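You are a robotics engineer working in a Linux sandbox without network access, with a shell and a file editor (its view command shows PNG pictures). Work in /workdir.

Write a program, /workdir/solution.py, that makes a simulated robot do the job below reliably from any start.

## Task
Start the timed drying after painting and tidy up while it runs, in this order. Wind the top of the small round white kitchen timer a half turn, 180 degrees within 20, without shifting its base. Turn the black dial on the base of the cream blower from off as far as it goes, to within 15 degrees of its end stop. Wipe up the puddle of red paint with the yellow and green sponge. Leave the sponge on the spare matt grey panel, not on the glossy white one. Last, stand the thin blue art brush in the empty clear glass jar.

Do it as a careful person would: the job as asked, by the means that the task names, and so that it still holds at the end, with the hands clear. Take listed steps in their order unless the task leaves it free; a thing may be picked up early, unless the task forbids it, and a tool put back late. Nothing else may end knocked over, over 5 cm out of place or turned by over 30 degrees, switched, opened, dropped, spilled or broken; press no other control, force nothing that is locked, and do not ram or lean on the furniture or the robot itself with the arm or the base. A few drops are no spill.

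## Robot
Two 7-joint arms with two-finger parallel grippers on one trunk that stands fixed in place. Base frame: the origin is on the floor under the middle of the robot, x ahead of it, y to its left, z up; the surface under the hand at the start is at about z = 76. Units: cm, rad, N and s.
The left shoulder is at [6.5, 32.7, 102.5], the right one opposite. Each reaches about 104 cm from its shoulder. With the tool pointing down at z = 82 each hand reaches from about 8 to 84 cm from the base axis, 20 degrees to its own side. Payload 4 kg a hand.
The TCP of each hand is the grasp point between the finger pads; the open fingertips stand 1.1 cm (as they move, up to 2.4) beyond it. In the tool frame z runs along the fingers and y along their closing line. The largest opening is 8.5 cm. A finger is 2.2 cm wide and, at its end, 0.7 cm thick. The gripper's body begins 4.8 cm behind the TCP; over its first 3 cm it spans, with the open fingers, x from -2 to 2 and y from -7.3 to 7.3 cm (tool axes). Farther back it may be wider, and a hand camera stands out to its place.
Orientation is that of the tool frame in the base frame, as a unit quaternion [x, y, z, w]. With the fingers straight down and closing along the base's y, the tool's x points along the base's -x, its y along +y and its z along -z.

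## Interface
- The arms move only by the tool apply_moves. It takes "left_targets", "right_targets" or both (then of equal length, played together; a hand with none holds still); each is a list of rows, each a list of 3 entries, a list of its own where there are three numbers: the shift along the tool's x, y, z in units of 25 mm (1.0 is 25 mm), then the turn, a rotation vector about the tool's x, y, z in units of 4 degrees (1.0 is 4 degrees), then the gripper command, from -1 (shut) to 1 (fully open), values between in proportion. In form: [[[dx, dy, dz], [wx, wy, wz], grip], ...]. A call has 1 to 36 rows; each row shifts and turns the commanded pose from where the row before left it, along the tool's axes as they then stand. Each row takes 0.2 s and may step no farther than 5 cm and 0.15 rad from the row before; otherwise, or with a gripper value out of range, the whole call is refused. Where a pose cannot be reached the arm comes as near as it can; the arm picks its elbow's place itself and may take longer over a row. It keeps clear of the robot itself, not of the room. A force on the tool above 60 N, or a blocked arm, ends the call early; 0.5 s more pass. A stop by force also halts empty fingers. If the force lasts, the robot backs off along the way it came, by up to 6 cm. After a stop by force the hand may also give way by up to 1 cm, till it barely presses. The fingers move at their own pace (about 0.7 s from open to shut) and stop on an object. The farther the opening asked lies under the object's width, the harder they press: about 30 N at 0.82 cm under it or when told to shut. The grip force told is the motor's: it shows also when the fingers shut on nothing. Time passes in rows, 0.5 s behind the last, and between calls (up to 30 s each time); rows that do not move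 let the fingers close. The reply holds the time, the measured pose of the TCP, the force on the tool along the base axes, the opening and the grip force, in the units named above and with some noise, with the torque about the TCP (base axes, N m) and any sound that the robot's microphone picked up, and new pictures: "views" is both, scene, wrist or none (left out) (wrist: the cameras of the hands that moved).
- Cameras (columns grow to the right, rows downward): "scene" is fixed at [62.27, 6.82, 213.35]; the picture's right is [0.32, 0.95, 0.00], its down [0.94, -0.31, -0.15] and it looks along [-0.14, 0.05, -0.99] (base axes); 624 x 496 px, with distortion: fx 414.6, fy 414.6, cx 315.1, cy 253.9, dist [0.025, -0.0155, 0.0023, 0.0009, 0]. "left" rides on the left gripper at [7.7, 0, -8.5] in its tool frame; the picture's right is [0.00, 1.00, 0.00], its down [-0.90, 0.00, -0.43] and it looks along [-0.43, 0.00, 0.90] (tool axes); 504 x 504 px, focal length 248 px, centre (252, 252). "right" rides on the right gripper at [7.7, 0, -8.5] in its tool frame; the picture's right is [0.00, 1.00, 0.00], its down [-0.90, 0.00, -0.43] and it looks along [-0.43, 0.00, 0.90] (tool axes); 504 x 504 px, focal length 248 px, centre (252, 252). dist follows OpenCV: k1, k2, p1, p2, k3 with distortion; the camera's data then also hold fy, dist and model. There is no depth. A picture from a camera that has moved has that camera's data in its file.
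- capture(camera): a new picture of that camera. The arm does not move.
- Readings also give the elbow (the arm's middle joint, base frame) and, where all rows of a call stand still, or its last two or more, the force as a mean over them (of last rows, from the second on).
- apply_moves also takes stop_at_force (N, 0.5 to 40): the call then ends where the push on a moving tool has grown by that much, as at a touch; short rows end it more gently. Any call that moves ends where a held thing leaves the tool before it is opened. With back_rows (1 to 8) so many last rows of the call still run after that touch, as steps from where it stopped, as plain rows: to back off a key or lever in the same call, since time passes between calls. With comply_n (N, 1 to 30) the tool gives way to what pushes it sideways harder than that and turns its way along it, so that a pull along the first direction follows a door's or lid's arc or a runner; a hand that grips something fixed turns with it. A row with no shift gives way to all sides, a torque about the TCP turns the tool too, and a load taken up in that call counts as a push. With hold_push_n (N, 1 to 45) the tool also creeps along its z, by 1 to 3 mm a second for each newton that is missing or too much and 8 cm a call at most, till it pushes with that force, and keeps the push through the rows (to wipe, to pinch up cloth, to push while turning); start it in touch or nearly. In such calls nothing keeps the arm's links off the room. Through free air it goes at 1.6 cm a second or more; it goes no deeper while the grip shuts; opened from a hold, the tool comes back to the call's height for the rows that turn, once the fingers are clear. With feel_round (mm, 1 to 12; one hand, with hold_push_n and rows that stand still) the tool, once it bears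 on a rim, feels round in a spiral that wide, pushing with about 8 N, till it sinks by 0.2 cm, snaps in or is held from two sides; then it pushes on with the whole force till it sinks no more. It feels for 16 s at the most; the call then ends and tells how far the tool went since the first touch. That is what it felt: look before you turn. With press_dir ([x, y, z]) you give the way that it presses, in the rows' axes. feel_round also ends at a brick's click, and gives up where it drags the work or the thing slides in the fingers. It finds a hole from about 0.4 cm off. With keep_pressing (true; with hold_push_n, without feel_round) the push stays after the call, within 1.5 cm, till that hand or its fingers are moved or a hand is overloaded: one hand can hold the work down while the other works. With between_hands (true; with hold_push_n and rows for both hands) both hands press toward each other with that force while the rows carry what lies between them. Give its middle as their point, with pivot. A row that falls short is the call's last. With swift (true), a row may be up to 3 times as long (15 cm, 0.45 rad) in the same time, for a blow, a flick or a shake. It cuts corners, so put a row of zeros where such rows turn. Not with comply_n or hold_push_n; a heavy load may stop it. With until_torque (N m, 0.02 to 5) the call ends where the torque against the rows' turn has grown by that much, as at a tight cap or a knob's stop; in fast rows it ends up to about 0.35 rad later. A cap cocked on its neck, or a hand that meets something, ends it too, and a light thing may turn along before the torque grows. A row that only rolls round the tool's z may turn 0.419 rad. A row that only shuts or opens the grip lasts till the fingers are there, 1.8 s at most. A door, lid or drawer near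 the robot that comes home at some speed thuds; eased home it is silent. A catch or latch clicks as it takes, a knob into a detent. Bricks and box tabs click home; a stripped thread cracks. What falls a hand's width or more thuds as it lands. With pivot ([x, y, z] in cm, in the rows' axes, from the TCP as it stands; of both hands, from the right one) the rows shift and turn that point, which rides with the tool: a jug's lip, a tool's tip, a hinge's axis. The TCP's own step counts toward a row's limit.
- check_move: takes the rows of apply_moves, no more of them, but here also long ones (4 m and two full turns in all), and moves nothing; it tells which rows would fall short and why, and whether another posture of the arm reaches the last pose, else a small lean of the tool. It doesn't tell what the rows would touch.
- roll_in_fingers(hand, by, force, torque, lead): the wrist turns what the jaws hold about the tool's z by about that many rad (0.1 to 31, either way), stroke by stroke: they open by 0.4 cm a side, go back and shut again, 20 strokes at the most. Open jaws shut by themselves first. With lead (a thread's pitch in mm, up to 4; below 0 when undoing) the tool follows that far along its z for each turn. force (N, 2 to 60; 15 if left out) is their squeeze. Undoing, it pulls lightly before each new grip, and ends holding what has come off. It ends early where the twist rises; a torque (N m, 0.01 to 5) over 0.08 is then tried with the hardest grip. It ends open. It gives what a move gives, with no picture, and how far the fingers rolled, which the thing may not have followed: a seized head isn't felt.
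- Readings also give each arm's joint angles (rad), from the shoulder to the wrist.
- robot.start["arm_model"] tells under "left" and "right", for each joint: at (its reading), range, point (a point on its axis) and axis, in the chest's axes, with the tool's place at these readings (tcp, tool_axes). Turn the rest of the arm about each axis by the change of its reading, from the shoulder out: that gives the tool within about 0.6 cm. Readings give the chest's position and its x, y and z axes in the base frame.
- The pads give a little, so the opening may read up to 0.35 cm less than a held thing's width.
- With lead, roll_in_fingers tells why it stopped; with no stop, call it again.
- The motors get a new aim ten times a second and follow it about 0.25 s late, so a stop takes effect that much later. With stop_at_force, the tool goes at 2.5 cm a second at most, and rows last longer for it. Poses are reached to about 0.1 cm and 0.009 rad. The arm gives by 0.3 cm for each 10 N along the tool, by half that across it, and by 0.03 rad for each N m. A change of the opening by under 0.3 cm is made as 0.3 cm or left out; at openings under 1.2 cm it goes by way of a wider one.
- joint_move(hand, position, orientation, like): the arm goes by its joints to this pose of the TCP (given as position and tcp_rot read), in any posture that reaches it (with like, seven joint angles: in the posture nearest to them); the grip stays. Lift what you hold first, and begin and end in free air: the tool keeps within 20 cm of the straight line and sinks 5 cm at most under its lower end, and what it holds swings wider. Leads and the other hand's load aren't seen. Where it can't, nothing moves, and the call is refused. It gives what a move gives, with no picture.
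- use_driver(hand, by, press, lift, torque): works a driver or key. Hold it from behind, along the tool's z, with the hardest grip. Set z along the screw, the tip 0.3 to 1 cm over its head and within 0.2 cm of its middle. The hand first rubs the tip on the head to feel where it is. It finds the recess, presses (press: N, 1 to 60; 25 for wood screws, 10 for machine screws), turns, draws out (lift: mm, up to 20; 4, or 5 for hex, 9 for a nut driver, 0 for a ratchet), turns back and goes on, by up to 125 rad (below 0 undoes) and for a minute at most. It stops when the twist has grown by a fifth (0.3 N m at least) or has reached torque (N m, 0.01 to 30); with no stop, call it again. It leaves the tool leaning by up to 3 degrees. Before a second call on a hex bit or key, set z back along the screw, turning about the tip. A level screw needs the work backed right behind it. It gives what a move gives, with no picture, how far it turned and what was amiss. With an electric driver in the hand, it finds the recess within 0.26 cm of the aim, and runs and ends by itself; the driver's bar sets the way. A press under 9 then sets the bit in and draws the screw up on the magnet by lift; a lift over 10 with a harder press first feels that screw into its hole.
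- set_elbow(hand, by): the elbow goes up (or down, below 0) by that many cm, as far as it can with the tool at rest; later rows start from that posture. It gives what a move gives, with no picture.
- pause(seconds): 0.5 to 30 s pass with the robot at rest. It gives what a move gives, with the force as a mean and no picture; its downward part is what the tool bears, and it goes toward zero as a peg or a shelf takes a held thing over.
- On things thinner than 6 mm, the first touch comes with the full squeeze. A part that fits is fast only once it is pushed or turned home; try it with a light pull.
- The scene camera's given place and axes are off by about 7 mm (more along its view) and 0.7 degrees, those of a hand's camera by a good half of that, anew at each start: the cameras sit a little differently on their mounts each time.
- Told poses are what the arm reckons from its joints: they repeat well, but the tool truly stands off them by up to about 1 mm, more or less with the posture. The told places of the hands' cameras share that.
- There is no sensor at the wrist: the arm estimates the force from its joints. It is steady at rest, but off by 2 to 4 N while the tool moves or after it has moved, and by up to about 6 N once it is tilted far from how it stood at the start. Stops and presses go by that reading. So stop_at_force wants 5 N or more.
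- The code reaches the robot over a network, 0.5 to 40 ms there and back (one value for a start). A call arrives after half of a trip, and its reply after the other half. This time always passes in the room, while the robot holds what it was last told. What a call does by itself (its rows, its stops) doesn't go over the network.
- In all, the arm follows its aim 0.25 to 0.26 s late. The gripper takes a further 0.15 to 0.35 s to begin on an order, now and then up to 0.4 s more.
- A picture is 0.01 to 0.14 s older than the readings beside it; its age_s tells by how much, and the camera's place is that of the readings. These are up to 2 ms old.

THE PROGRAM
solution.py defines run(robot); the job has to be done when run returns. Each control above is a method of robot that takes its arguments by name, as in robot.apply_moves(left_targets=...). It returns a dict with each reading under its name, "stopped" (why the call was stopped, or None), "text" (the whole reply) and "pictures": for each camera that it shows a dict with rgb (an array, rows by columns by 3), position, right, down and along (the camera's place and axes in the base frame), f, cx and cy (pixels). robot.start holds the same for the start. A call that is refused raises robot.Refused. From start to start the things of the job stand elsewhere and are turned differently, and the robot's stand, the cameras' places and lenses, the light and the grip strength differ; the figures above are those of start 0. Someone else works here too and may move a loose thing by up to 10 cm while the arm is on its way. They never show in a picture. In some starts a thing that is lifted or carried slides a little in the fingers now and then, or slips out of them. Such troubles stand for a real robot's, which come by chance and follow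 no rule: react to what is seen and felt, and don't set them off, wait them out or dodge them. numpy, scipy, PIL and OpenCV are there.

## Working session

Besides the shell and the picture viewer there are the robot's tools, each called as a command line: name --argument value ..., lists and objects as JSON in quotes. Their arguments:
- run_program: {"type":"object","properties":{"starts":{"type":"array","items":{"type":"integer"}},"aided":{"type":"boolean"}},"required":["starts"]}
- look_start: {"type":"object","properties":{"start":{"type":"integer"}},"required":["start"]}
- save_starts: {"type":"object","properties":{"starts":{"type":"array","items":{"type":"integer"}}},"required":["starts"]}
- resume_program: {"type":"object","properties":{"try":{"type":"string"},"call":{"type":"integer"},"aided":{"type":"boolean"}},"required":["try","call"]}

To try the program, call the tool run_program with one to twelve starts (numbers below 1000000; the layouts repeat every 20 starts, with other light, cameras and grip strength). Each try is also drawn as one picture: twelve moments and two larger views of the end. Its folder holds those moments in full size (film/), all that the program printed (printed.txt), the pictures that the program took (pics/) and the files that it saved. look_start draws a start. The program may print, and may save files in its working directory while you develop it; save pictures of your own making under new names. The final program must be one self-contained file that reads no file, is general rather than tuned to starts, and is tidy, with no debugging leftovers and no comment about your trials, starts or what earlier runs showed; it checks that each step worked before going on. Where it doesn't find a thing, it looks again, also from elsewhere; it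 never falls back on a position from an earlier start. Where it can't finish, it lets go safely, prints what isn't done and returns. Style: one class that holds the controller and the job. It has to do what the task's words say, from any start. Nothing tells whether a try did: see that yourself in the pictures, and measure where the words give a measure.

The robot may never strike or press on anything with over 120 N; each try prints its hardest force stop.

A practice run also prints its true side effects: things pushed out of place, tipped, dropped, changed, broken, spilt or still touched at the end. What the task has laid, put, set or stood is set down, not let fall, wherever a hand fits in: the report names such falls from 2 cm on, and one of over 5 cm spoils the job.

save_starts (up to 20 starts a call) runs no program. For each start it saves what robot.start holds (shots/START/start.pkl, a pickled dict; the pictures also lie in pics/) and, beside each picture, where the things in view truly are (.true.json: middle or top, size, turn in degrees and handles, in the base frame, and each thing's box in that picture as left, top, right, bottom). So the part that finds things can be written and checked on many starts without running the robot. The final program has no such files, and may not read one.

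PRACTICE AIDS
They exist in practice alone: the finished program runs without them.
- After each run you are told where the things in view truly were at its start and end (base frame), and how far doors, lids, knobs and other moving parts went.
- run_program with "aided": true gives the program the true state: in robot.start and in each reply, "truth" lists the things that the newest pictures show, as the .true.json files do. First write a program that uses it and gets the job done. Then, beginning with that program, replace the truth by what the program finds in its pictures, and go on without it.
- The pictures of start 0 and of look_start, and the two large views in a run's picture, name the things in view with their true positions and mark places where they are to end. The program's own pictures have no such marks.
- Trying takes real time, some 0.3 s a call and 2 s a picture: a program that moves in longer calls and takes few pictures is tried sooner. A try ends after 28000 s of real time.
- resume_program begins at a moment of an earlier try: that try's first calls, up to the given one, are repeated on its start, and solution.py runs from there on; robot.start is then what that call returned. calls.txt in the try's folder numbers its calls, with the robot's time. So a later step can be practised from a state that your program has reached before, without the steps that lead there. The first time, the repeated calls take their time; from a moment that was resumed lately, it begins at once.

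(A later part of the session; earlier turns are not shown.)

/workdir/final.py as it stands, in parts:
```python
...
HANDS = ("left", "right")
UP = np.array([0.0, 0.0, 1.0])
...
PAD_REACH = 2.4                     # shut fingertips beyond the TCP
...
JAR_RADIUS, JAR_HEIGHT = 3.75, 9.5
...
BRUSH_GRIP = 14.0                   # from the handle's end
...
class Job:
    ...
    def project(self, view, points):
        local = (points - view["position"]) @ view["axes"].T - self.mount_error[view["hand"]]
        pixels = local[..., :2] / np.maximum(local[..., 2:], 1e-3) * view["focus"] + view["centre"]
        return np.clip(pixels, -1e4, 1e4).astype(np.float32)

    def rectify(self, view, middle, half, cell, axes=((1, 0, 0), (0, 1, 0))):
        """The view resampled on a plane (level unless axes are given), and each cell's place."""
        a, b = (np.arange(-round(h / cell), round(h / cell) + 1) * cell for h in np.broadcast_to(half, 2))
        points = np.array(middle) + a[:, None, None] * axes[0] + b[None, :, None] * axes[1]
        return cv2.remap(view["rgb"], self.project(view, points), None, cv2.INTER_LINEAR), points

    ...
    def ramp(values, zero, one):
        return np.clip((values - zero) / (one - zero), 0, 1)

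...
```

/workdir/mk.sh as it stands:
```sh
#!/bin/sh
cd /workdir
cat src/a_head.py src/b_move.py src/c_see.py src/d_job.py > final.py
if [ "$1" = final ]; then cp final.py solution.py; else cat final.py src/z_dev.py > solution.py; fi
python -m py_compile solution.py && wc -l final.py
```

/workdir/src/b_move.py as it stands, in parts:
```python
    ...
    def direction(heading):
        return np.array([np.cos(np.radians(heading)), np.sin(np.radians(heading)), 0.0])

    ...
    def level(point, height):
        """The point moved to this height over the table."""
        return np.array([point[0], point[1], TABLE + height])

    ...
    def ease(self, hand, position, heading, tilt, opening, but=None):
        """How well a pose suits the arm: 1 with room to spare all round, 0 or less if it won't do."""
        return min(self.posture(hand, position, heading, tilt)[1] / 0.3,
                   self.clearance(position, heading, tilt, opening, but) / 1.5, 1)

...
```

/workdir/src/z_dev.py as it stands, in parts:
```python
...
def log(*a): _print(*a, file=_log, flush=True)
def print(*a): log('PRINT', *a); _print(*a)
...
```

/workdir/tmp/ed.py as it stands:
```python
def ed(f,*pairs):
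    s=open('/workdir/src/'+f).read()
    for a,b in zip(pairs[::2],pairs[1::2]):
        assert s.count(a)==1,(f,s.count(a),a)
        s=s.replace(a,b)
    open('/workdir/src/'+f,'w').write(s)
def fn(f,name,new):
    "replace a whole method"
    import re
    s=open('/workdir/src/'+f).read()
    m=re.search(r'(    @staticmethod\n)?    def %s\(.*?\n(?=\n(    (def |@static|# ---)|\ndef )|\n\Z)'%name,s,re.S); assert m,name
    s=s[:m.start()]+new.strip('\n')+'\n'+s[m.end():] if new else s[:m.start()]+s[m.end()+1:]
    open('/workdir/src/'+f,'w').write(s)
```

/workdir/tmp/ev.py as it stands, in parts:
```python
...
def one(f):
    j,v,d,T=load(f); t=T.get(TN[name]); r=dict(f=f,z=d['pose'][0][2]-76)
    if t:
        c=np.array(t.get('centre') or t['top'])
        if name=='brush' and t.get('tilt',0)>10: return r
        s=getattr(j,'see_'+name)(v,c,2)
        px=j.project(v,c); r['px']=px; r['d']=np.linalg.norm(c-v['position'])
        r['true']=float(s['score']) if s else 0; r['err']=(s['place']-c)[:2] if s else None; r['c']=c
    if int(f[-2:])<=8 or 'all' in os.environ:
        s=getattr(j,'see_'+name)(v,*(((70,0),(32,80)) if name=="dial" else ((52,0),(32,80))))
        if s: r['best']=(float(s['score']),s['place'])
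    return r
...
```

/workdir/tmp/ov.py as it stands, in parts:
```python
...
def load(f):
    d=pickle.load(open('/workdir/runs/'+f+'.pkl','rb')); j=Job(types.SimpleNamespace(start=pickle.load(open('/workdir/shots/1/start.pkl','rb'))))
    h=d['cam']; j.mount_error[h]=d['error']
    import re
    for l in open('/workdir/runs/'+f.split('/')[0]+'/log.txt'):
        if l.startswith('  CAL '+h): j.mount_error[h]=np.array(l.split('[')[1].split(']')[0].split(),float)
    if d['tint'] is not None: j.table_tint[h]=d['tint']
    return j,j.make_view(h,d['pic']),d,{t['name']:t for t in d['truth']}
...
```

View /workdir/tmp/v.png

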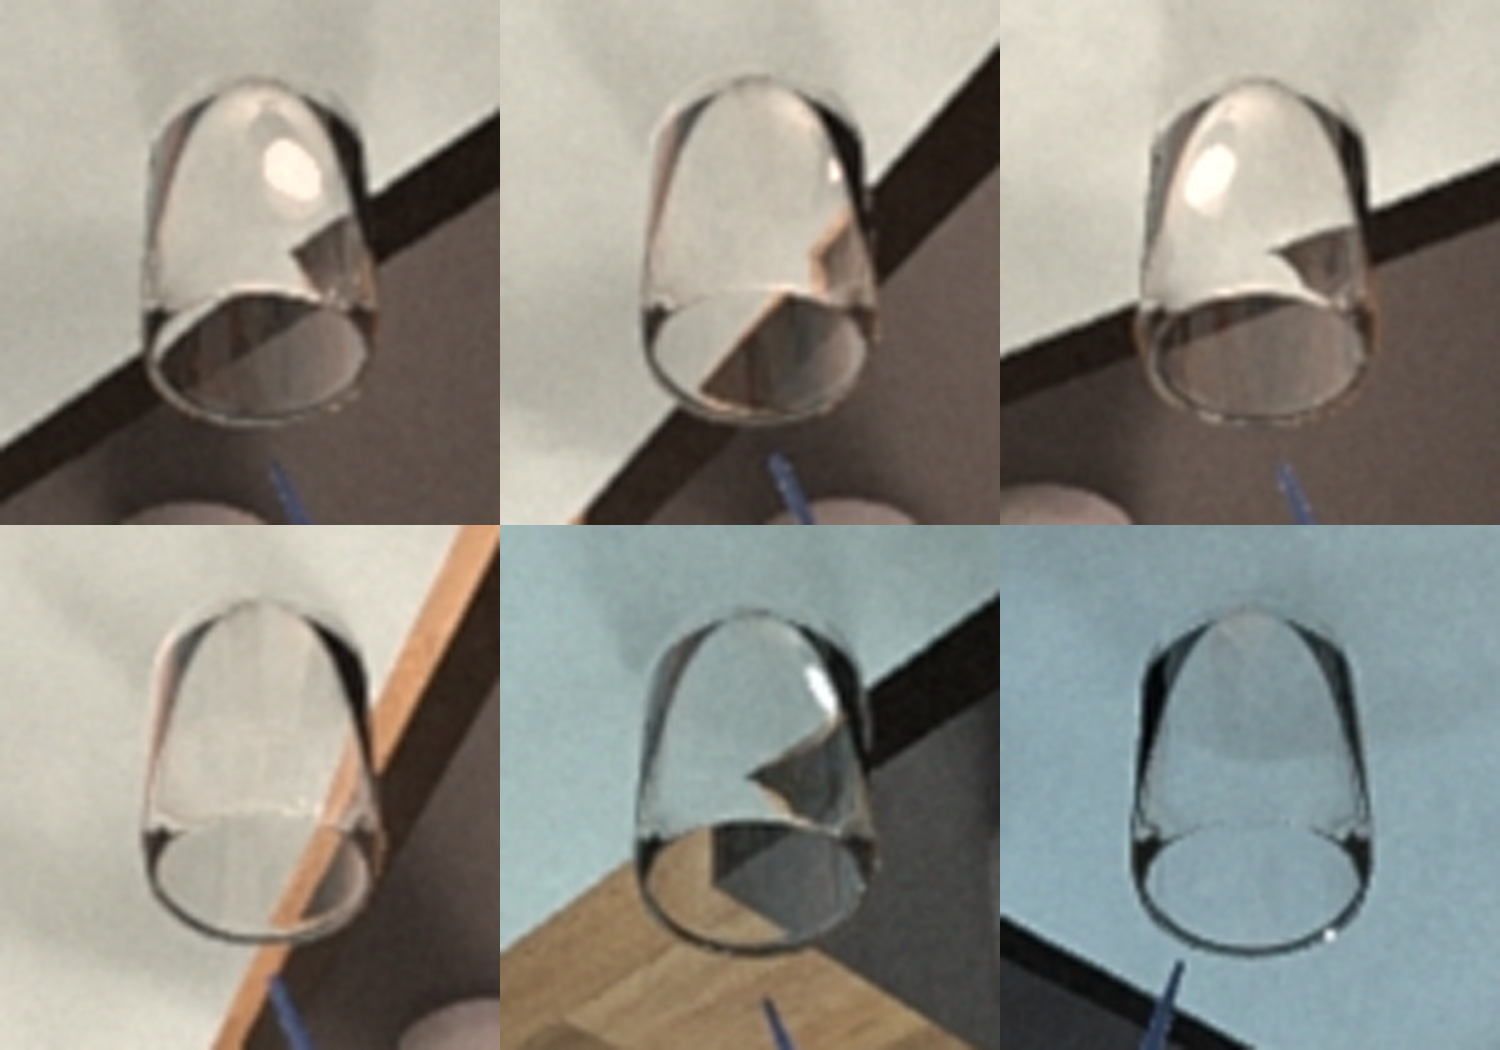

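```bash
cd /workdir; cat > tmp/j2.py <<'E'
import sys,glob,os; sys.path.insert(0,'tmp')
from ov import *
from multiprocessing import Pool
cv2.setNumThreads(1)
def parts(self, view, near, half, eps=0.02):
    cell, count, margin = 0.15, 34, 60
    patch, points = self.rectify(view, self.level(near, JAR_HEIGHT - 0.6), np.add(half, margin * cell), cell)
    light = np.log(patch[..., 1] + 0.05)
    lines = self.ramp(cv2.morphologyEx(light, cv2.MORPH_BLACKHAT, np.ones((9, 9))), 0.08, 0.35)
    a,b=np.mgrid[-count:count + 1, -count:count + 1]*cell
    off = abs(np.hypot(a,b) - JAR_RADIUS + 0.15)
    ring, beside = self.ramp(off, 0.25, 0.05), (off > 0.55) & (off < 1.3)
    rims = cv2.filter2D(lines, -1, ring / ring.sum() - 1.5 * beside / beside.sum())[margin:-margin, margin:-margin]
    gx,gy=np.gradient(light); 
    z=(gx+1j*gy)**2; z=cv2.blur(z.real,(3,3))+1j*cv2.blur(z.imag,(3,3)); z=z/(abs(z)+eps**2)
    K=np.exp(2j*np.arctan2(b,a))*(off<0.3); K/=abs(K).sum()
    ori=(cv2.filter2D(np.float32(z.real),-1,K.real)+cv2.filter2D(np.float32(z.imag),-1,K.imag))[margin:-margin, margin:-margin]
    places, camera = points[margin:-margin, margin:-margin].reshape(-1, 3), view["position"]
    across = np.cross(places - camera, UP)
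    across /= np.linalg.norm(across, axis=1, keepdims=True) + 1e-6
    def side(out,f=lines):
        edge = (places + out * across)[:, None] - np.linspace(0.5, 6, 12)[:, None] * UP - camera
        cells = (camera + edge * (places[0, 2] - camera[2]) / edge[..., 2:] - points[0, 0]) / cell
        return cv2.remap(np.float32(f), np.float32(cells[..., 1::-1]), None, cv2.INTER_LINEAR).mean(axis=1)
    sides = [side(sign * (JAR_RADIUS - 0.3)) - side(sign * (JAR_RADIUS + 0.9)) - side(sign * 1.5) for sign in (1, -1)]
    A=(across[:,0]+1j*across[:,1])**2
    os_=[side(s*(JAR_RADIUS-0.1),z.real)*A.real+side(s*(JAR_RADIUS-0.1),z.imag)*A.imag for s in (1,-1)]
    return places,rims.ravel(),np.minimum(*sides).clip(0),ori.ravel(),np.minimum(*os_).clip(0)
def one(f):
    j,v,d,T=load(f); t=T.get('rinsing jar')
    if not t: return
    p,R=d['pose']; tilt=np.degrees(np.arctan2(R[2,0],-R[2,2])); c=np.array(t['centre'])
    px=j.project(v,c)
    if not (tilt<-20 or int(f[-2:])<=10) or not (30<px[0]<470 and 30<px[1]<300): return
    P,*S=parts(j,v,c,13); return f,tilt,np.float32(P-c)[:,:2],np.float32(S)
if __name__=='__main__':
    fs=sorted(f[5:-4] for g in sys.argv[1:] for f in glob.glob('runs/'+g+'.pkl'))
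    R=[r for r in Pool(8).map(one,fs) if r]; pickle.dump(R,open('tmp/j2.pkl','wb')); print(len(R))
E
python tmp/j2.py '01*/v*'; cat > tmp/j3.py <<'E'
import pickle,numpy as np
R=pickle.load(open('tmp/j2.pkl','rb'))
W=[(1,.5,0,0),(0,0,1,0),(0,0,1,.5),(.6,.3,.6,.3),(.6,.3,.8,0)]
for f,tilt,P,S in R:
    d=np.hypot(*P.T); o=''
    if tilt>-20 and (np.array(W[0])@S)[d<1].max()>0.55: continue
    for w in W:
        s=np.array(w)@S; k=np.where(d<2,s,-1).argmax(); o+=' | %.2f/%.2f e%.1f'%(s[k],s[d>2].max(),d[k])
    print(f[4:],'%3.0f'%tilt,o)
E
python tmp/j3.py | awk '$2<-20' | head -70
```

```text
106
start0/v33 -28  | 0.92/0.18 e0.4 | 0.62/0.34 e1.1 | 1.00/0.67 e1.1 | 1.13/0.49 e0.4 | 1.01/0.33 e0.4
start0/v34 -28  | 0.87/0.18 e0.4 | 0.56/0.38 e1.1 | 0.93/0.61 e1.1 | 1.05/0.44 e0.4 | 0.91/0.38 e0.4
start0/v35 -28  | 0.66/0.16 e0.2 | 0.39/0.31 e1.1 | 0.77/0.53 e1.1 | 0.85/0.38 e0.2 | 0.69/0.26 e0.2
start0/v37 -28  | 0.71/0.15 e0.4 | 0.57/0.39 e1.1 | 0.90/0.57 e1.1 | 0.92/0.39 e0.4 | 0.78/0.40 e0.4
start2/v33 -28  | 0.91/0.18 e0.3 | 0.66/0.38 e0.3 | 1.00/0.74 e0.0 | 1.13/0.56 e0.2 | 1.03/0.35 e0.2
start2/v34 -28  | 0.86/0.22 e0.3 | 0.56/0.40 e0.2 | 0.93/0.69 e0.0 | 1.06/0.54 e0.3 | 0.94/0.32 e0.3
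start2/v35 -28  | 0.72/0.24 e0.3 | 0.43/0.40 e0.6 | 0.81/0.60 e0.6 | 0.91/0.43 e0.4 | 0.76/0.38 e0.4
start2/v37 -28  | 0.72/0.20 e0.3 | 0.60/0.40 e0.3 | 0.93/0.63 e0.3 | 0.93/0.46 e0.2 | 0.80/0.30 e0.2
start3/v33 -28  | 0.85/0.24 e0.3 | 0.62/0.32 e0.3 | 1.01/0.73 e0.3 | 1.10/0.58 e0.3 | 0.98/0.37 e0.3
start3/v34 -28  | 0.79/0.22 e0.3 | 0.52/0.40 e0.2 | 0.92/0.66 e0.2 | 1.01/0.53 e0.4 | 0.86/0.34 e0.3
start3/v35 -28  | 0.61/0.26 e0.2 | 0.36/0.32 e0.7 | 0.74/0.63 e1.0 | 0.77/0.50 e0.4 | 0.57/0.32 e0.4
start3/v37 -28  | 0.68/0.19 e0.2 | 0.57/0.33 e0.5 | 0.95/0.63 e0.5 | 0.91/0.44 e0.4 | 0.75/0.30 e0.2
start6/v37 -28  | 0.88/0.27 e0.3 | 0.59/0.33 e0.3 | 0.98/0.71 e0.4 | 1.11/0.59 e0.3 | 0.99/0.37 e0.3
start6/v38 -28  | 0.83/0.26 e0.3 | 0.52/0.32 e0.3 | 0.91/0.65 e0.2 | 1.03/0.54 e0.3 | 0.90/0.31 e0.2
start6/v39 -28  | 0.64/0.29 e0.2 | 0.43/0.33 e0.5 | 0.83/0.62 e0.4 | 0.86/0.49 e0.3 | 0.71/0.36 e0.3
start6/v41 -28  | 0.70/0.18 e0.2 | 0.60/0.33 e0.5 | 0.92/0.65 e0.5 | 0.91/0.49 e0.3 | 0.77/0.30 e0.2
start10/v35 -28  | 0.90/0.18 e0.2 | 0.63/0.31 e0.8 | 1.03/0.71 e0.5 | 1.15/0.52 e0.2 | 1.02/0.29 e0.2
start10/v36 -28  | 0.85/0.17 e0.2 | 0.55/0.40 e0.6 | 0.93/0.64 e0.2 | 1.06/0.45 e0.2 | 0.92/0.37 e0.2
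start10/v37 -28  | 0.67/0.26 e0.3 | 0.45/0.41 e0.0 | 0.84/0.53 e0.3 | 0.89/0.38 e0.2 | 0.74/0.29 e0.2
start10/v39 -28  | 0.69/0.17 e0.2 | 0.61/0.34 e0.6 | 0.97/0.57 e0.7 | 0.93/0.36 e0.2 | 0.78/0.27 e0.2
start11/v39 -28  | 0.58/0.21 e0.3 | 0.66/0.46 e0.8 | 0.98/0.78 e0.8 | 0.89/0.54 e0.3 | 0.77/0.44 e0.3
start11/v40 -28  | 0.53/0.25 e0.3 | 0.63/0.44 e0.8 | 0.93/0.74 e0.8 | 0.80/0.52 e0.5 | 0.70/0.43 e0.5
start11/v41 -28  | 0.45/0.21 e0.3 | 0.45/0.42 e1.0 | 0.80/0.76 e1.0 | 0.65/0.52 e0.2 | 0.47/0.41 e0.5
start11/v43 -28  | 0.47/0.21 e0.3 | 0.58/0.45 e0.8 | 0.83/0.76 e0.8 | 0.69/0.52 e0.3 | 0.62/0.41 e0.5
start4/v47 -28  | 1.00/0.36 e0.0 | 0.58/0.30 e0.6 | 0.98/0.76 e0.6 | 1.16/0.68 e0.0 | 1.01/0.44 e0.0
start4/v48 -28  | 0.94/0.33 e0.0 | 0.50/0.32 e0.6 | 0.90/0.69 e0.6 | 1.08/0.61 e0.0 | 0.91/0.39 e0.0
start4/v49 -28  | 0.80/0.35 e0.2 | 0.39/0.30 e0.3 | 0.84/0.63 e0.4 | 0.93/0.59 e0.0 | 0.77/0.33 e0.2
start4/v50 -28  | 0.79/0.33 e0.0 | 0.56/0.36 e0.8 | 0.94/0.66 e0.6 | 0.97/0.59 e0.0 | 0.79/0.34 e0.2
start7/v35 -28  | 0.16/0.22 e1.9 | 0.63/0.51 e0.8 | 0.98/0.72 e0.8 | 0.62/0.46 e0.7 | 0.54/0.44 e0.7
start7/v36 -28  | 0.23/0.24 e0.3 | 0.57/0.39 e0.5 | 0.92/0.50 e0.6 | 0.65/0.38 e0.3 | 0.56/0.31 e0.5
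start7/v37 -28  | 0.22/0.27 e2.0 | 0.56/0.46 e0.7 | 0.89/0.73 e0.6 | 0.51/0.46 e0.5 | 0.42/0.39 e1.1
start7/v38 -28  | 0.38/0.17 e0.3 | 0.54/0.49 e0.2 | 0.90/0.60 e0.2 | 0.69/0.42 e0.2 | 0.65/0.39 e0.3
start7/v39 -28  | 0.36/0.16 e0.3 | 0.48/0.44 e0.3 | 0.85/0.64 e0.2 | 0.66/0.48 e0.3 | 0.60/0.42 e0.3
start7/v40 -28  | 0.27/0.17 e0.5 | 0.42/0.36 e0.3 | 0.79/0.55 e0.2 | 0.56/0.39 e0.3 | 0.48/0.35 e0.4
start7/v42 -28  | 0.27/0.17 e0.5 | 0.49/0.40 e0.4 | 0.81/0.68 e0.3 | 0.54/0.39 e0.2 | 0.49/0.31 e0.5
start8/v35 -28  | 0.81/0.16 e0.2 | 0.60/0.33 e0.6 | 0.96/0.64 e0.6 | 1.04/0.47 e0.2 | 0.94/0.30 e0.2
start8/v36 -28  | 0.76/0.14 e0.2 | 0.51/0.32 e0.3 | 0.89/0.57 e0.0 | 0.98/0.42 e0.0 | 0.86/0.29 e0.2
start8/v37 -28  | 0.63/0.24 e0.2 | 0.43/0.35 e0.3 | 0.81/0.53 e0.0 | 0.86/0.40 e0.0 | 0.71/0.39 e0.0
start8/v39 -28  | 0.60/0.17 e0.2 | 0.60/0.34 e0.8 | 0.93/0.63 e0.8 | 0.84/0.42 e0.2 | 0.71/0.30 e0.3
start9/v35 -28  | 0.78/0.18 e0.3 | 0.62/0.33 e0.8 | 0.95/0.65 e0.9 | 1.04/0.44 e0.3 | 0.94/0.29 e0.3
start9/v36 -28  | 0.73/0.17 e0.3 | 0.53/0.33 e0.8 | 0.85/0.59 e0.9 | 0.95/0.39 e0.3 | 0.83/0.30 e0.3
start9/v37 -28  | 0.62/0.19 e0.3 | 0.49/0.35 e0.9 | 0.80/0.54 e0.9 | 0.82/0.37 e0.3 | 0.71/0.32 e0.3
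start9/v39 -28  | 0.61/0.17 e0.3 | 0.63/0.31 e0.9 | 0.94/0.57 e0.9 | 0.87/0.38 e0.3 | 0.75/0.29 e0.5
```

```bash
cd /workdir; sed -i 's/int(f\[-2:\])<=8/int(f[-2:])<=10/' tmp/ev.py; MIN=0.3 python tmp/ev.py jar '01[12]_start*/v0?' '01[12]_start*/v10' | cut -c1-200; cat > tmp/e.py <<'E'
from ed import *
fn('c_see.py','see_jar','''
    def see_jar(self, view, near, half):
        """The glass shows by thin dark lines and by edges: its rim and, seen from aslant, its two sides."""
        cell, count, margin = 0.15, 34, 60
        patch, points = self.rectify(view, self.level(near, JAR_HEIGHT - 0.6), np.add(half, margin * cell), cell)
        light = np.log(patch[..., 1] + 0.05)
        lines = self.ramp(cv2.morphologyEx(light, cv2.MORPH_BLACKHAT, np.ones((9, 9))), 0.08, 0.35)
        x, y = np.gradient(light)
        edges = cv2.blur(np.dstack([x * x - y * y, 2 * x * y]), (3, 3))
        edges /= np.linalg.norm(edges, axis=2, keepdims=True) + 4e-4

        x, y = np.mgrid[-count:count + 1, -count:count + 1] * cell
        off, twice = abs(np.hypot(x, y) - JAR_RADIUS + 0.15), 2 * np.arctan2(y, x)
        ring, beside = self.ramp(off, 0.25, 0.05), (off > 0.55) & (off < 1.3)
        rims = cv2.filter2D(lines, -1, ring / ring.sum() - 1.5 * beside / beside.sum())
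        for part, wave in enumerate((np.cos(twice), np.sin(twice))):
            rims += cv2.filter2D(edges[..., part], -1, wave * (off < 0.3) / (off < 0.3).sum())
        rims, places = rims[margin:-margin, margin:-margin].ravel(), points[margin:-margin, margin:-margin]
        best = np.argsort(rims)[-3000:]
        places, camera = places.reshape(-1, 3)[best], view["position"]
        across = np.cross(places - camera, UP)
        across /= np.linalg.norm(across, axis=1, keepdims=True) + 1e-6
        twice = 2 * np.arctan2(across[:, 1], across[:, 0])

        def upright(field, out):
            line = (places + out * across)[:, None] - np.linspace(0.5, 6, 12)[:, None] * UP - camera
            cells = (camera + line * (places[0, 2] - camera[2]) / line[..., 2:] - points[0, 0]) / cell
            return cv2.remap(field, np.float32(cells[..., 1::-1]), None, cv2.INTER_LINEAR).mean(axis=1)

        dark = [upright(lines, side * (JAR_RADIUS - 0.3)) - upright(lines, side * (JAR_RADIUS + 0.9))
                - upright(lines, side * 1.5) for side in (1, -1)]
        edged = [(upright(edges, side * (JAR_RADIUS - 0.1)).T * [np.cos(twice), np.sin(twice)]).sum(axis=0)
                 for side in (1, -1)]
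        scores = 0.6 * rims[best] + 0.3 * (np.minimum(*dark).clip(0) + np.minimum(*edged).clip(0))
        return {"place": places[scores.argmax()], "score": scores.max()}
''')
E
cp -r src tmp/src_012; (cd tmp; python e.py); ./mk.sh;  MIN=0.3 python tmp/ev.py jar '01[12]_start*/v0?' '01[12]_start*/v10' | cut -c1-200
```

```text
011_start0 05:0.64 08:1.14 | FALSE 0.29 v02 [60.  0.]
011_start2 05:0.94 06:1.25 08:1.15 | FALSE 0.26 v04 [ 41. -67.]
011_start3 05:1.18 06:0.69 08:1.20 | FALSE 0.35 v09 [ 49. -18.]
011_start4 01:0.92 05:1.11 06:0.79 08:0.94 | FALSE 0.28 v04 [ 41. -69.]
011_start6 01:0.37(e2.0) 05:1.12 06:0.61 08:1.15 | FALSE 0.53 v04 [ 46. -23.]
011_start7 05:0.39(e1.4) 08:0.30(e2.6) | FALSE 0.30 v02 [54. -6.]
012_start10 06:0.58 07:0.39 10:0.82 | FALSE 0.35 v01 [22. -8.]
012_start11 06:0.79 07:0.52 | FALSE 0.36 v03 [54. -6.]
012_start4 02:0.91 06:1.14 07:1.12 08:0.76 10:0.92 | FALSE 0.31 v04 [ 59. -15.]
012_start7 02:0.30 06:0.77 07:0.33(e1.5) | FALSE 0.34 v07 [ 25. -13.]
012_start8 02:0.85 06:0.94 07:0.81 08:1.16 10:0.95 | FALSE 0.38 v05 [ 46. -45.]
012_start9 06:1.18 07:1.25 08:0.35 10:1.17 | FALSE 0.39 v03 [ 54. -15.]
1085 final.py
011_start0 05:0.74(e2.1) 08:1.50 | FALSE 0.58 v03 [ 73. -23.]
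011_start2 01:0.40(e1.8) 05:1.36 06:1.55 08:1.45 | FALSE 0.56 v03 [ 73. -23.]
011_start3 05:1.52 06:0.87 08:1.54 | FALSE 0.55 v03 [ 74. -23.]
011_start4 01:1.17 02:0.31 05:1.45 06:0.91 08:1.25 | FALSE 0.61 v04 [ 41. -69.]
011_start6 01:0.47(e2.0) 05:1.49 06:0.70 08:1.47 | FALSE 0.64 v04 [ 45. -23.]
011_start7 01:0.48 05:0.68 08:0.66 | FALSE 0.57 v03 [ 58. -34.]
012_start10 06:0.72 07:0.53(e1.9) 10:1.27 | FALSE 0.57 v05 [ 42. -68.]
012_start11 06:1.14 07:0.80 10:0.73 | FALSE 0.57 v04 [ 73. -18.]
012_start4 02:1.16 03:0.34 06:1.45 07:1.46 08:0.85 10:1.23 | FALSE 0.59 v05 [ 41. -69.]
012_start7 02:0.53 06:1.25 07:0.68 10:0.69 | FALSE 0.59 v04 [ 58. -35.]
012_start8 02:1.12 03:0.37(e1.0) 06:1.30 07:1.35 08:1.50 10:1.29 | FALSE 0.57 v05 [ 41. -69.]
012_start9 06:1.49 07:1.55 08:0.44 10:1.51 | FALSE 0.56 v05 [ 56. -38.]
```

```bash
cd /workdir; cat > tmp/t7.py <<'E'
import sys; sys.path.insert(0,'tmp')
from ov import *
from multiprocessing import Pool
j=Job(types.SimpleNamespace(start=pickle.load(open('/workdir/shots/1/start.pkl','rb'))))
def grasp(b,tilt):
    reach = PAD_REACH - 0.05
    place = b["foot"] + (BRUSH_GRIP - reach * np.sin(np.radians(tilt))) * b["way"]
    return j.level(place, 0.1 + reach * np.cos(np.radians(tilt)) + abs(np.sin(np.radians(tilt))))
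def one(a):
    x,y=a; o='%3d %3d '%(x,y)
    for h in range(-180,180,30):
        w=j.direction(h); b=dict(foot=np.array([x,y,76.5])-11.25*w,way=w)
        r=[max((round(j.ease(hand,grasp(b,t),h,t,3.5),1),-abs(t),t) for t in (0,8,16,24,32,-12,-24)) for hand in HANDS]
        o+='|%4.1f@%3d/%4.1f'%(r[0][0],r[0][2],r[1][0])
    return o
print('        '+''.join('|%12d '%h for h in range(-180,180,30)))
for l in Pool(8).map(one,[(x,y) for x in (24,30,36,50) for y in (-5,10,20,30,35,45,60)]): print(l)
E
python tmp/t7.py; python - <<'E'
import json,glob
for s in range(20):
    T={}
    for f in glob.glob(f'/workdir/shots/{s}/pics/*.true.json'):
        d=json.load(open(f)); d=d if isinstance(d,list) else d.get('things',d)
        for t in d: T[t['name']]=t
    g=lambda n:(lambda t:t and [round(v) for v in (t.get('centre') or t['top'])[:2]]+[round(t.get('yaw',0))])(T.get(n))
    print(s,'brush',g('art brush'),'jar',g('rinsing jar'),'sponge',g('sponge'),'panel',g('bare panel'),'timer',g('dial'),'dial',g('blower dial'))
E
```

```text
        |        -180 |        -150 |        -120 |         -90 |         -60 |         -30 |           0 |          30 |          60 |          90 |         120 |         150 
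 24  -5 | 0.5@ 32/ 0.5| 0.8@ 32/ 0.8| 1.0@ 24/ 0.3| 0.4@-12/ 0.3| 1.0@  0/ 1.0| 1.0@  0/ 1.0| 1.0@  0/ 1.0| 1.0@  0/ 1.0| 1.0@  0/ 1.0| 0.4@-12/ 0.4| 0.3@ 16/ 0.7| 0.8@ 32/ 0.8
 24  10 | 0.5@ 32/ 0.5| 0.8@ 32/ 0.8| 0.4@ 16/ 0.4| 0.4@-12/ 0.4| 1.0@-12/ 1.0| 1.0@-12/ 1.0| 1.0@-12/ 1.0| 1.0@-24/ 1.0| 0.9@ 16/ 1.0| 0.3@  0/ 0.4| 0.5@ 16/ 1.0| 0.7@ 32/ 0.8
 24  20 | 0.5@ 32/ 0.5| 0.8@ 32/ 0.8| 0.2@ 32/ 0.5| 0.4@-12/ 0.4| 1.0@-24/ 1.0| 1.0@-24/ 1.0| 1.0@-24/ 1.0| 0.9@-24/ 1.0| 0.3@-24/ 1.0| 0.3@ 16/ 0.4| 0.8@ 24/ 1.0| 0.4@ 32/ 0.8
 24  30 | 0.5@ 32/ 0.5| 0.8@ 32/-0.3| 0.4@ 32/ 0.5| 0.2@-24/ 0.4| 0.8@-24/ 1.0| 1.0@-24/ 1.0| 1.0@-24/ 1.0| 0.9@-24/ 1.0| 0.5@-24/ 1.0| 0.1@ 32/ 0.3| 0.6@ 32/ 1.0| 0.6@ 32/ 0.8
 24  35 | 0.4@ 32/-0.7| 0.7@ 32/-1.3| 0.6@ 32/-0.1| 0.1@ 32/ 0.4| 0.5@-24/ 1.0| 0.9@-24/ 1.0| 1.0@-24/ 1.0| 1.0@-24/ 1.0| 0.7@-24/ 1.0| 0.2@-24/ 0.3| 0.3@ 32/ 1.0| 0.7@ 32/ 0.8
 24  45 | 0.5@ 32/-2.9| 0.3@ 32/-1.8| 0.8@ 24/-1.4| 0.3@ 16/ 0.4| 0.2@-24/ 1.0| 0.9@-24/-2.6| 1.0@-24/-3.0| 1.0@-24/-0.5| 1.0@-24/ 0.4| 0.4@-12/ 0.3| 0.1@ 32/ 1.0| 0.7@ 32/-2.8
 24  60 | 0.5@ 32/-5.8| 0.8@ 32/-5.0| 0.3@ 16/-4.4| 0.3@  0/-3.4| 1.0@  8/-4.7| 1.0@  0/-5.4| 1.0@  0/-5.7| 1.0@  0/-5.3| 1.0@  0/-4.3| 0.4@-12/-3.2| 0.5@ 16/-5.2| 0.8@ 32/-5.6
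 30  -5 | 1.0@ 16/ 1.0| 1.0@  8/ 1.0| 1.0@  0/ 1.0| 1.0@  0/ 1.0| 1.0@  0/ 1.0| 1.0@  0/ 1.0| 1.0@  0/ 1.0| 1.0@  0/ 1.0| 1.0@  0/ 1.0| 1.0@  0/ 1.0| 1.0@-12/ 1.0| 1.0@  8/ 1.0
 30  10 | 1.0@ 16/ 1.0| 1.0@  8/ 1.0| 1.0@  0/ 0.9| 1.0@  0/ 1.0| 1.0@  0/ 1.0| 1.0@  0/ 1.0| 1.0@  0/ 1.0| 1.0@  0/ 1.0| 1.0@  0/ 1.0| 1.0@  8/ 1.0| 1.0@  8/ 1.0| 1.0@  8/ 1.0
 30  20 | 1.0@ 16/ 1.0| 1.0@ 24/ 1.0| 0.8@-24/ 1.0| 1.0@-12/ 1.0| 1.0@-12/ 1.0| 1.0@-12/ 1.0| 1.0@-12/ 1.0| 1.0@-12/ 1.0| 0.9@-24/ 1.0| 1.0@ 24/ 1.0| 1.0@ 16/ 1.0| 0.5@  8/ 1.0
 30  30 | 0.6@ 16/ 1.0| 1.0@ 24/ 1.0| 1.0@ 32/ 1.0| 0.7@-24/ 1.0| 1.0@-24/ 1.0| 1.0@-12/ 1.0| 1.0@-12/ 1.0| 1.0@-24/ 1.0| 1.0@-24/ 1.0| 0.6@ 32/ 1.0| 1.0@ 32/ 1.0| 0.8@ 24/ 1.0
 30  35 | 0.5@ 16/ 0.6| 0.9@ 24/ 0.8| 1.0@ 32/ 1.0| 0.6@ 32/ 1.0| 1.0@-24/ 1.0| 1.0@-24/ 1.0| 1.0@-12/ 1.0| 1.0@-12/ 1.0| 1.0@-24/ 1.0| 0.7@-24/ 1.0| 0.9@ 32/ 1.0| 1.0@ 24/ 1.0
 30  45 | 0.9@ 16/-3.1| 0.6@  8/-1.1| 1.0@ 24/ 1.0| 1.0@ 24/ 1.0| 0.9@-24/ 1.0| 1.0@-12/-2.9| 1.0@-12/-3.2| 1.0@-12/ 1.0| 1.0@-12/ 1.0| 1.0@-24/ 1.0| 0.7@-24/ 1.0| 1.0@ 24/-3.0
 30  60 | 1.0@ 16/-5.9| 1.0@  8/-5.2| 1.0@  0/-4.6| 1.0@  0/-4.5| 1.0@  0/-4.9| 1.0@  0/-5.6| 1.0@  0/-5.9| 1.0@  0/-5.6| 1.0@  0/-5.2| 1.0@  0/-5.1| 1.0@  0/-5.4| 1.0@  8/-5.7
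 36  -5 | 1.0@  0/ 1.0| 1.0@  0/ 1.0| 1.0@  0/ 1.0| 1.0@  0/ 1.0| 1.0@  0/ 1.0| 1.0@  0/ 1.0| 1.0@  0/ 1.0| 1.0@  0/ 1.0| 1.0@  0/ 1.0| 1.0@  0/ 1.0| 1.0@-12/ 1.0| 1.0@  0/ 1.0
 36  10 | 1.0@  0/ 1.0| 1.0@  0/ 1.0| 1.0@  0/ 1.0| 1.0@  0/ 1.0| 1.0@  0/ 1.0| 1.0@  0/ 1.0| 1.0@  0/ 1.0| 1.0@  0/ 1.0| 1.0@  0/ 1.0| 1.0@  0/ 1.0| 1.0@  0/ 1.0| 0.9@  0/ 1.0
 36  20 | 1.0@  8/ 1.0| 1.0@  8/ 1.0| 1.0@  0/ 1.0| 1.0@  0/ 1.0| 1.0@  0/ 1.0| 1.0@  0/ 1.0| 1.0@  0/ 1.0| 1.0@  0/ 1.0| 1.0@  0/ 1.0| 1.0@  8/ 1.0| 1.0@  8/ 1.0| 0.7@  0/ 1.0
 36  30 | 0.6@  8/ 1.0| 1.0@ 16/ 1.0| 1.0@ 16/ 1.0| 1.0@-24/ 1.0| 1.0@-12/ 1.0| 1.0@  0/ 1.0| 1.0@  0/ 1.0| 1.0@-12/ 1.0| 1.0@-12/ 1.0| 1.0@-24/ 1.0| 1.0@ 16/ 1.0| 1.0@ 16/ 1.0
 36  35 | 0.6@  8/ 1.0| 1.0@ 16/ 1.0| 1.0@ 16/ 0.9| 1.0@ 24/ 1.0| 1.0@-12/ 1.0| 1.0@-12/-0.5| 1.0@  0/ 1.0| 1.0@  0/ 1.0| 1.0@-12/ 1.0| 1.0@-24/ 1.0| 1.0@ 16/ 1.0| 1.0@ 16/-0.4
 36  45 | 1.0@  8/-3.4| 0.7@  0/ 1.0| 1.0@  8/ 0.7| 1.0@  8/ 1.0| 1.0@  0/-0.7| 1.0@  0/-3.2| 1.0@  0/-3.6| 1.0@  0/ 0.9| 1.0@  0/ 1.0| 1.0@  0/ 1.0| 1.0@ 16/-1.0| 1.0@  8/-3.3
 36  60 | 1.0@  0/-6.2| 1.0@  0/-5.4| 1.0@  0/-4.9| 1.0@  0/-4.7| 1.0@  0/-5.1| 1.0@  0/-5.8| 1.0@  0/-6.2| 1.0@  0/-5.8| 1.0@  0/-5.5| 1.0@  0/-5.4| 1.0@  0/-5.5| 1.0@  0/-5.9
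 50  -5 | 1.0@  0/ 1.0| 1.0@  0/ 1.0| 1.0@  0/ 1.0| 1.0@  0/ 1.0| 1.0@  0/ 1.0| 1.0@  0/ 1.0| 1.0@  0/ 1.0| 1.0@  0/ 1.0| 1.0@  0/ 1.0| 1.0@  0/ 1.0| 1.0@  0/ 1.0| 1.0@-12/ 1.0
 50  10 | 1.0@  0/ 1.0| 1.0@  0/ 1.0| 1.0@  0/ 1.0| 1.0@  0/ 1.0| 1.0@  0/ 1.0| 1.0@  0/ 1.0| 1.0@  0/ 1.0| 1.0@  0/ 1.0| 1.0@  0/ 1.0| 1.0@  0/ 1.0| 1.0@  0/ 1.0| 1.0@-24/ 1.0
 50  20 | 1.0@  0/ 1.0| 1.0@  0/ 1.0| 1.0@  0/ 1.0| 1.0@  0/ 1.0| 1.0@  0/ 1.0| 1.0@  0/ 1.0| 1.0@  0/ 1.0| 1.0@  0/ 1.0| 1.0@  0/ 1.0| 1.0@  0/ 1.0| 1.0@  0/ 1.0| 1.0@  0/ 1.0
 50  30 | 1.0@-12/ 1.0| 1.0@  0/ 1.0| 1.0@  0/ 0.7| 1.0@  0/ 1.0| 1.0@  0/ 1.0| 1.0@  0/-2.1| 1.0@  0/ 1.0| 1.0@  0/ 1.0| 1.0@  0/ 1.0| 1.0@  0/ 1.0| 1.0@  0/ 1.0| 1.0@  0/-2.0
 50  35 | 1.0@-12/-0.1| 1.0@  0/ 1.0| 1.0@  0/ 0.3| 1.0@  0/ 1.0| 1.0@  0/-0.9| 1.0@  0/-2.8| 1.0@  0/-0.4| 1.0@  0/ 1.0| 1.0@  0/ 1.0| 1.0@  0/ 1.0| 1.0@  0/-1.0| 1.0@  0/-2.7
 50  45 | 1.0@  0/-4.3| 1.0@  0/-1.5| 1.0@  0/-0.2| 1.0@  0/-1.3| 1.0@  0/-3.4| 1.0@  0/-4.0| 1.0@  0/-4.5| 1.0@  0/-1.9| 1.0@  0/-0.9| 1.0@  0/-1.6| 1.0@  0/-3.6| 1.0@  0/-4.1
 50  60 | 1.0@  0/-6.3| 1.0@-24/-6.1| 1.0@  0/-5.5| 1.0@  0/-5.4| 1.0@  0/-5.7| 1.0@  0/-6.3| 1.0@  0/-6.9| 1.0@  0/-6.5| 1.0@  0/-6.1| 1.0@  0/-5.9| 1.0@  0/-6.0| 1.0@  0/-6.2
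0 brush [45, 61, 112] jar [37, 40, -108] sponge [39, -14, 0] panel [28, -43, -88] timer [77, 6, 0] dial [92, 6, 0]
1 brush [31, 51, -91] jar [40, 36, 165] sponge [36, -6, 0] panel [32, -34, -138] timer [72, 18, 0] dial [92, 11, 0]
2 brush [41, 64, -33] jar [45, 18, 107] sponge [33, -8, 0] panel [30, -33, -160] timer [70, -8, 0] dial [92, 6, 0]
3 brush [33, 36, -22] jar [41, 23, -12] sponge [25, 10, 0] panel [33, -26, 82] timer [71, -6, 0] dial [92, 6, 0]
4 brush [29, 43, 165] jar [38, 14, 90] sponge [36, -16, 0] panel [36, -38, 169] timer [69, -12, 0] dial [92, 1, 0]
5 brush [43, 60, 77] jar [31, 23, 34] sponge [37, -10, 0] panel [35, -43, -8] timer [76, -7, 0] dial [92, 6, 0]
6 brush [34, 46, 148] jar [41, 20, -160] sponge [25, 1, 0] panel [34, -30, -70] timer [71, 16, 0] dial [92, 6, 0]
7 brush [40, 57, 133] jar [26, 9, 67] sponge [39, -2, 0] panel [31, -28, -134] timer [69, 22, 0] dial [92, 11, 0]
8 brush [41, 32, -102] jar [43, 15, -172] sponge [39, -12, 0] panel [35, -39, -16] timer [58, 15, 0] dial [92, 1, 0]
9 brush [42, 59, 144] jar [39, 22, -42] sponge [26, 0, 0] panel [37, -33, -170] timer [70, -7, 0] dial [92, 11, 0]
10 brush [35, 20, -147] jar [42, 38, -149] sponge [46, -24, 0] panel [34, -46, 98] timer [57, 10, 0] dial [97, 1, 0]
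11 brush [42, 62, 142] jar [24, 36, 175] sponge [32, -6, 0] panel [31, -34, -166] timer [60, 23, 0] dial [92, 11, 0]
12 brush [32, 44, -109] jar [46, 16, 65] sponge [25, 1, 0] panel [35, -37, -89] timer [72, -4, 0] dial [92, 6, 0]
13 brush [46, 65, 67] jar [35, 17, -174] sponge [31, -12, 0] panel [36, -32, -161] timer [80, 5, 0] dial [92, 6, 0]
14 brush [28, 52, -84] jar [44, 20, -164] sponge [40, -13, 0] panel [34, -40, 54] timer [75, -1, 0] dial [92, 6, 0]
15 brush [38, 43, 86] jar [27, 12, -149] sponge [26, -12, 0] panel [33, -37, -97] timer [77, 4, 0] dial [92, 6, 0]
16 brush [45, 25, -104] jar [28, 36, -172] sponge [24, 6, 0] panel [34, -31, 144] timer [74, -8, 0] dial [92, 6, 0]
17 brush [26, 57, -102] jar [34, 38, -17] sponge [28, -4, 0] panel [35, -36, 153] timer [63, 20, 0] dial [92, 11, 0]
18 brush [38, 46, 175] jar [33, 32, 55] sponge [33, -7, 0] panel [34, -31, -111] timer [71, -8, 0] dial [92, 11, 0]
19 brush [35, 55, -131] jar [29, 34, -27] sponge [28, -7, 0] panel [38, -25, 178] timer [56, 17, 0] dial [92, 6, 0]
```

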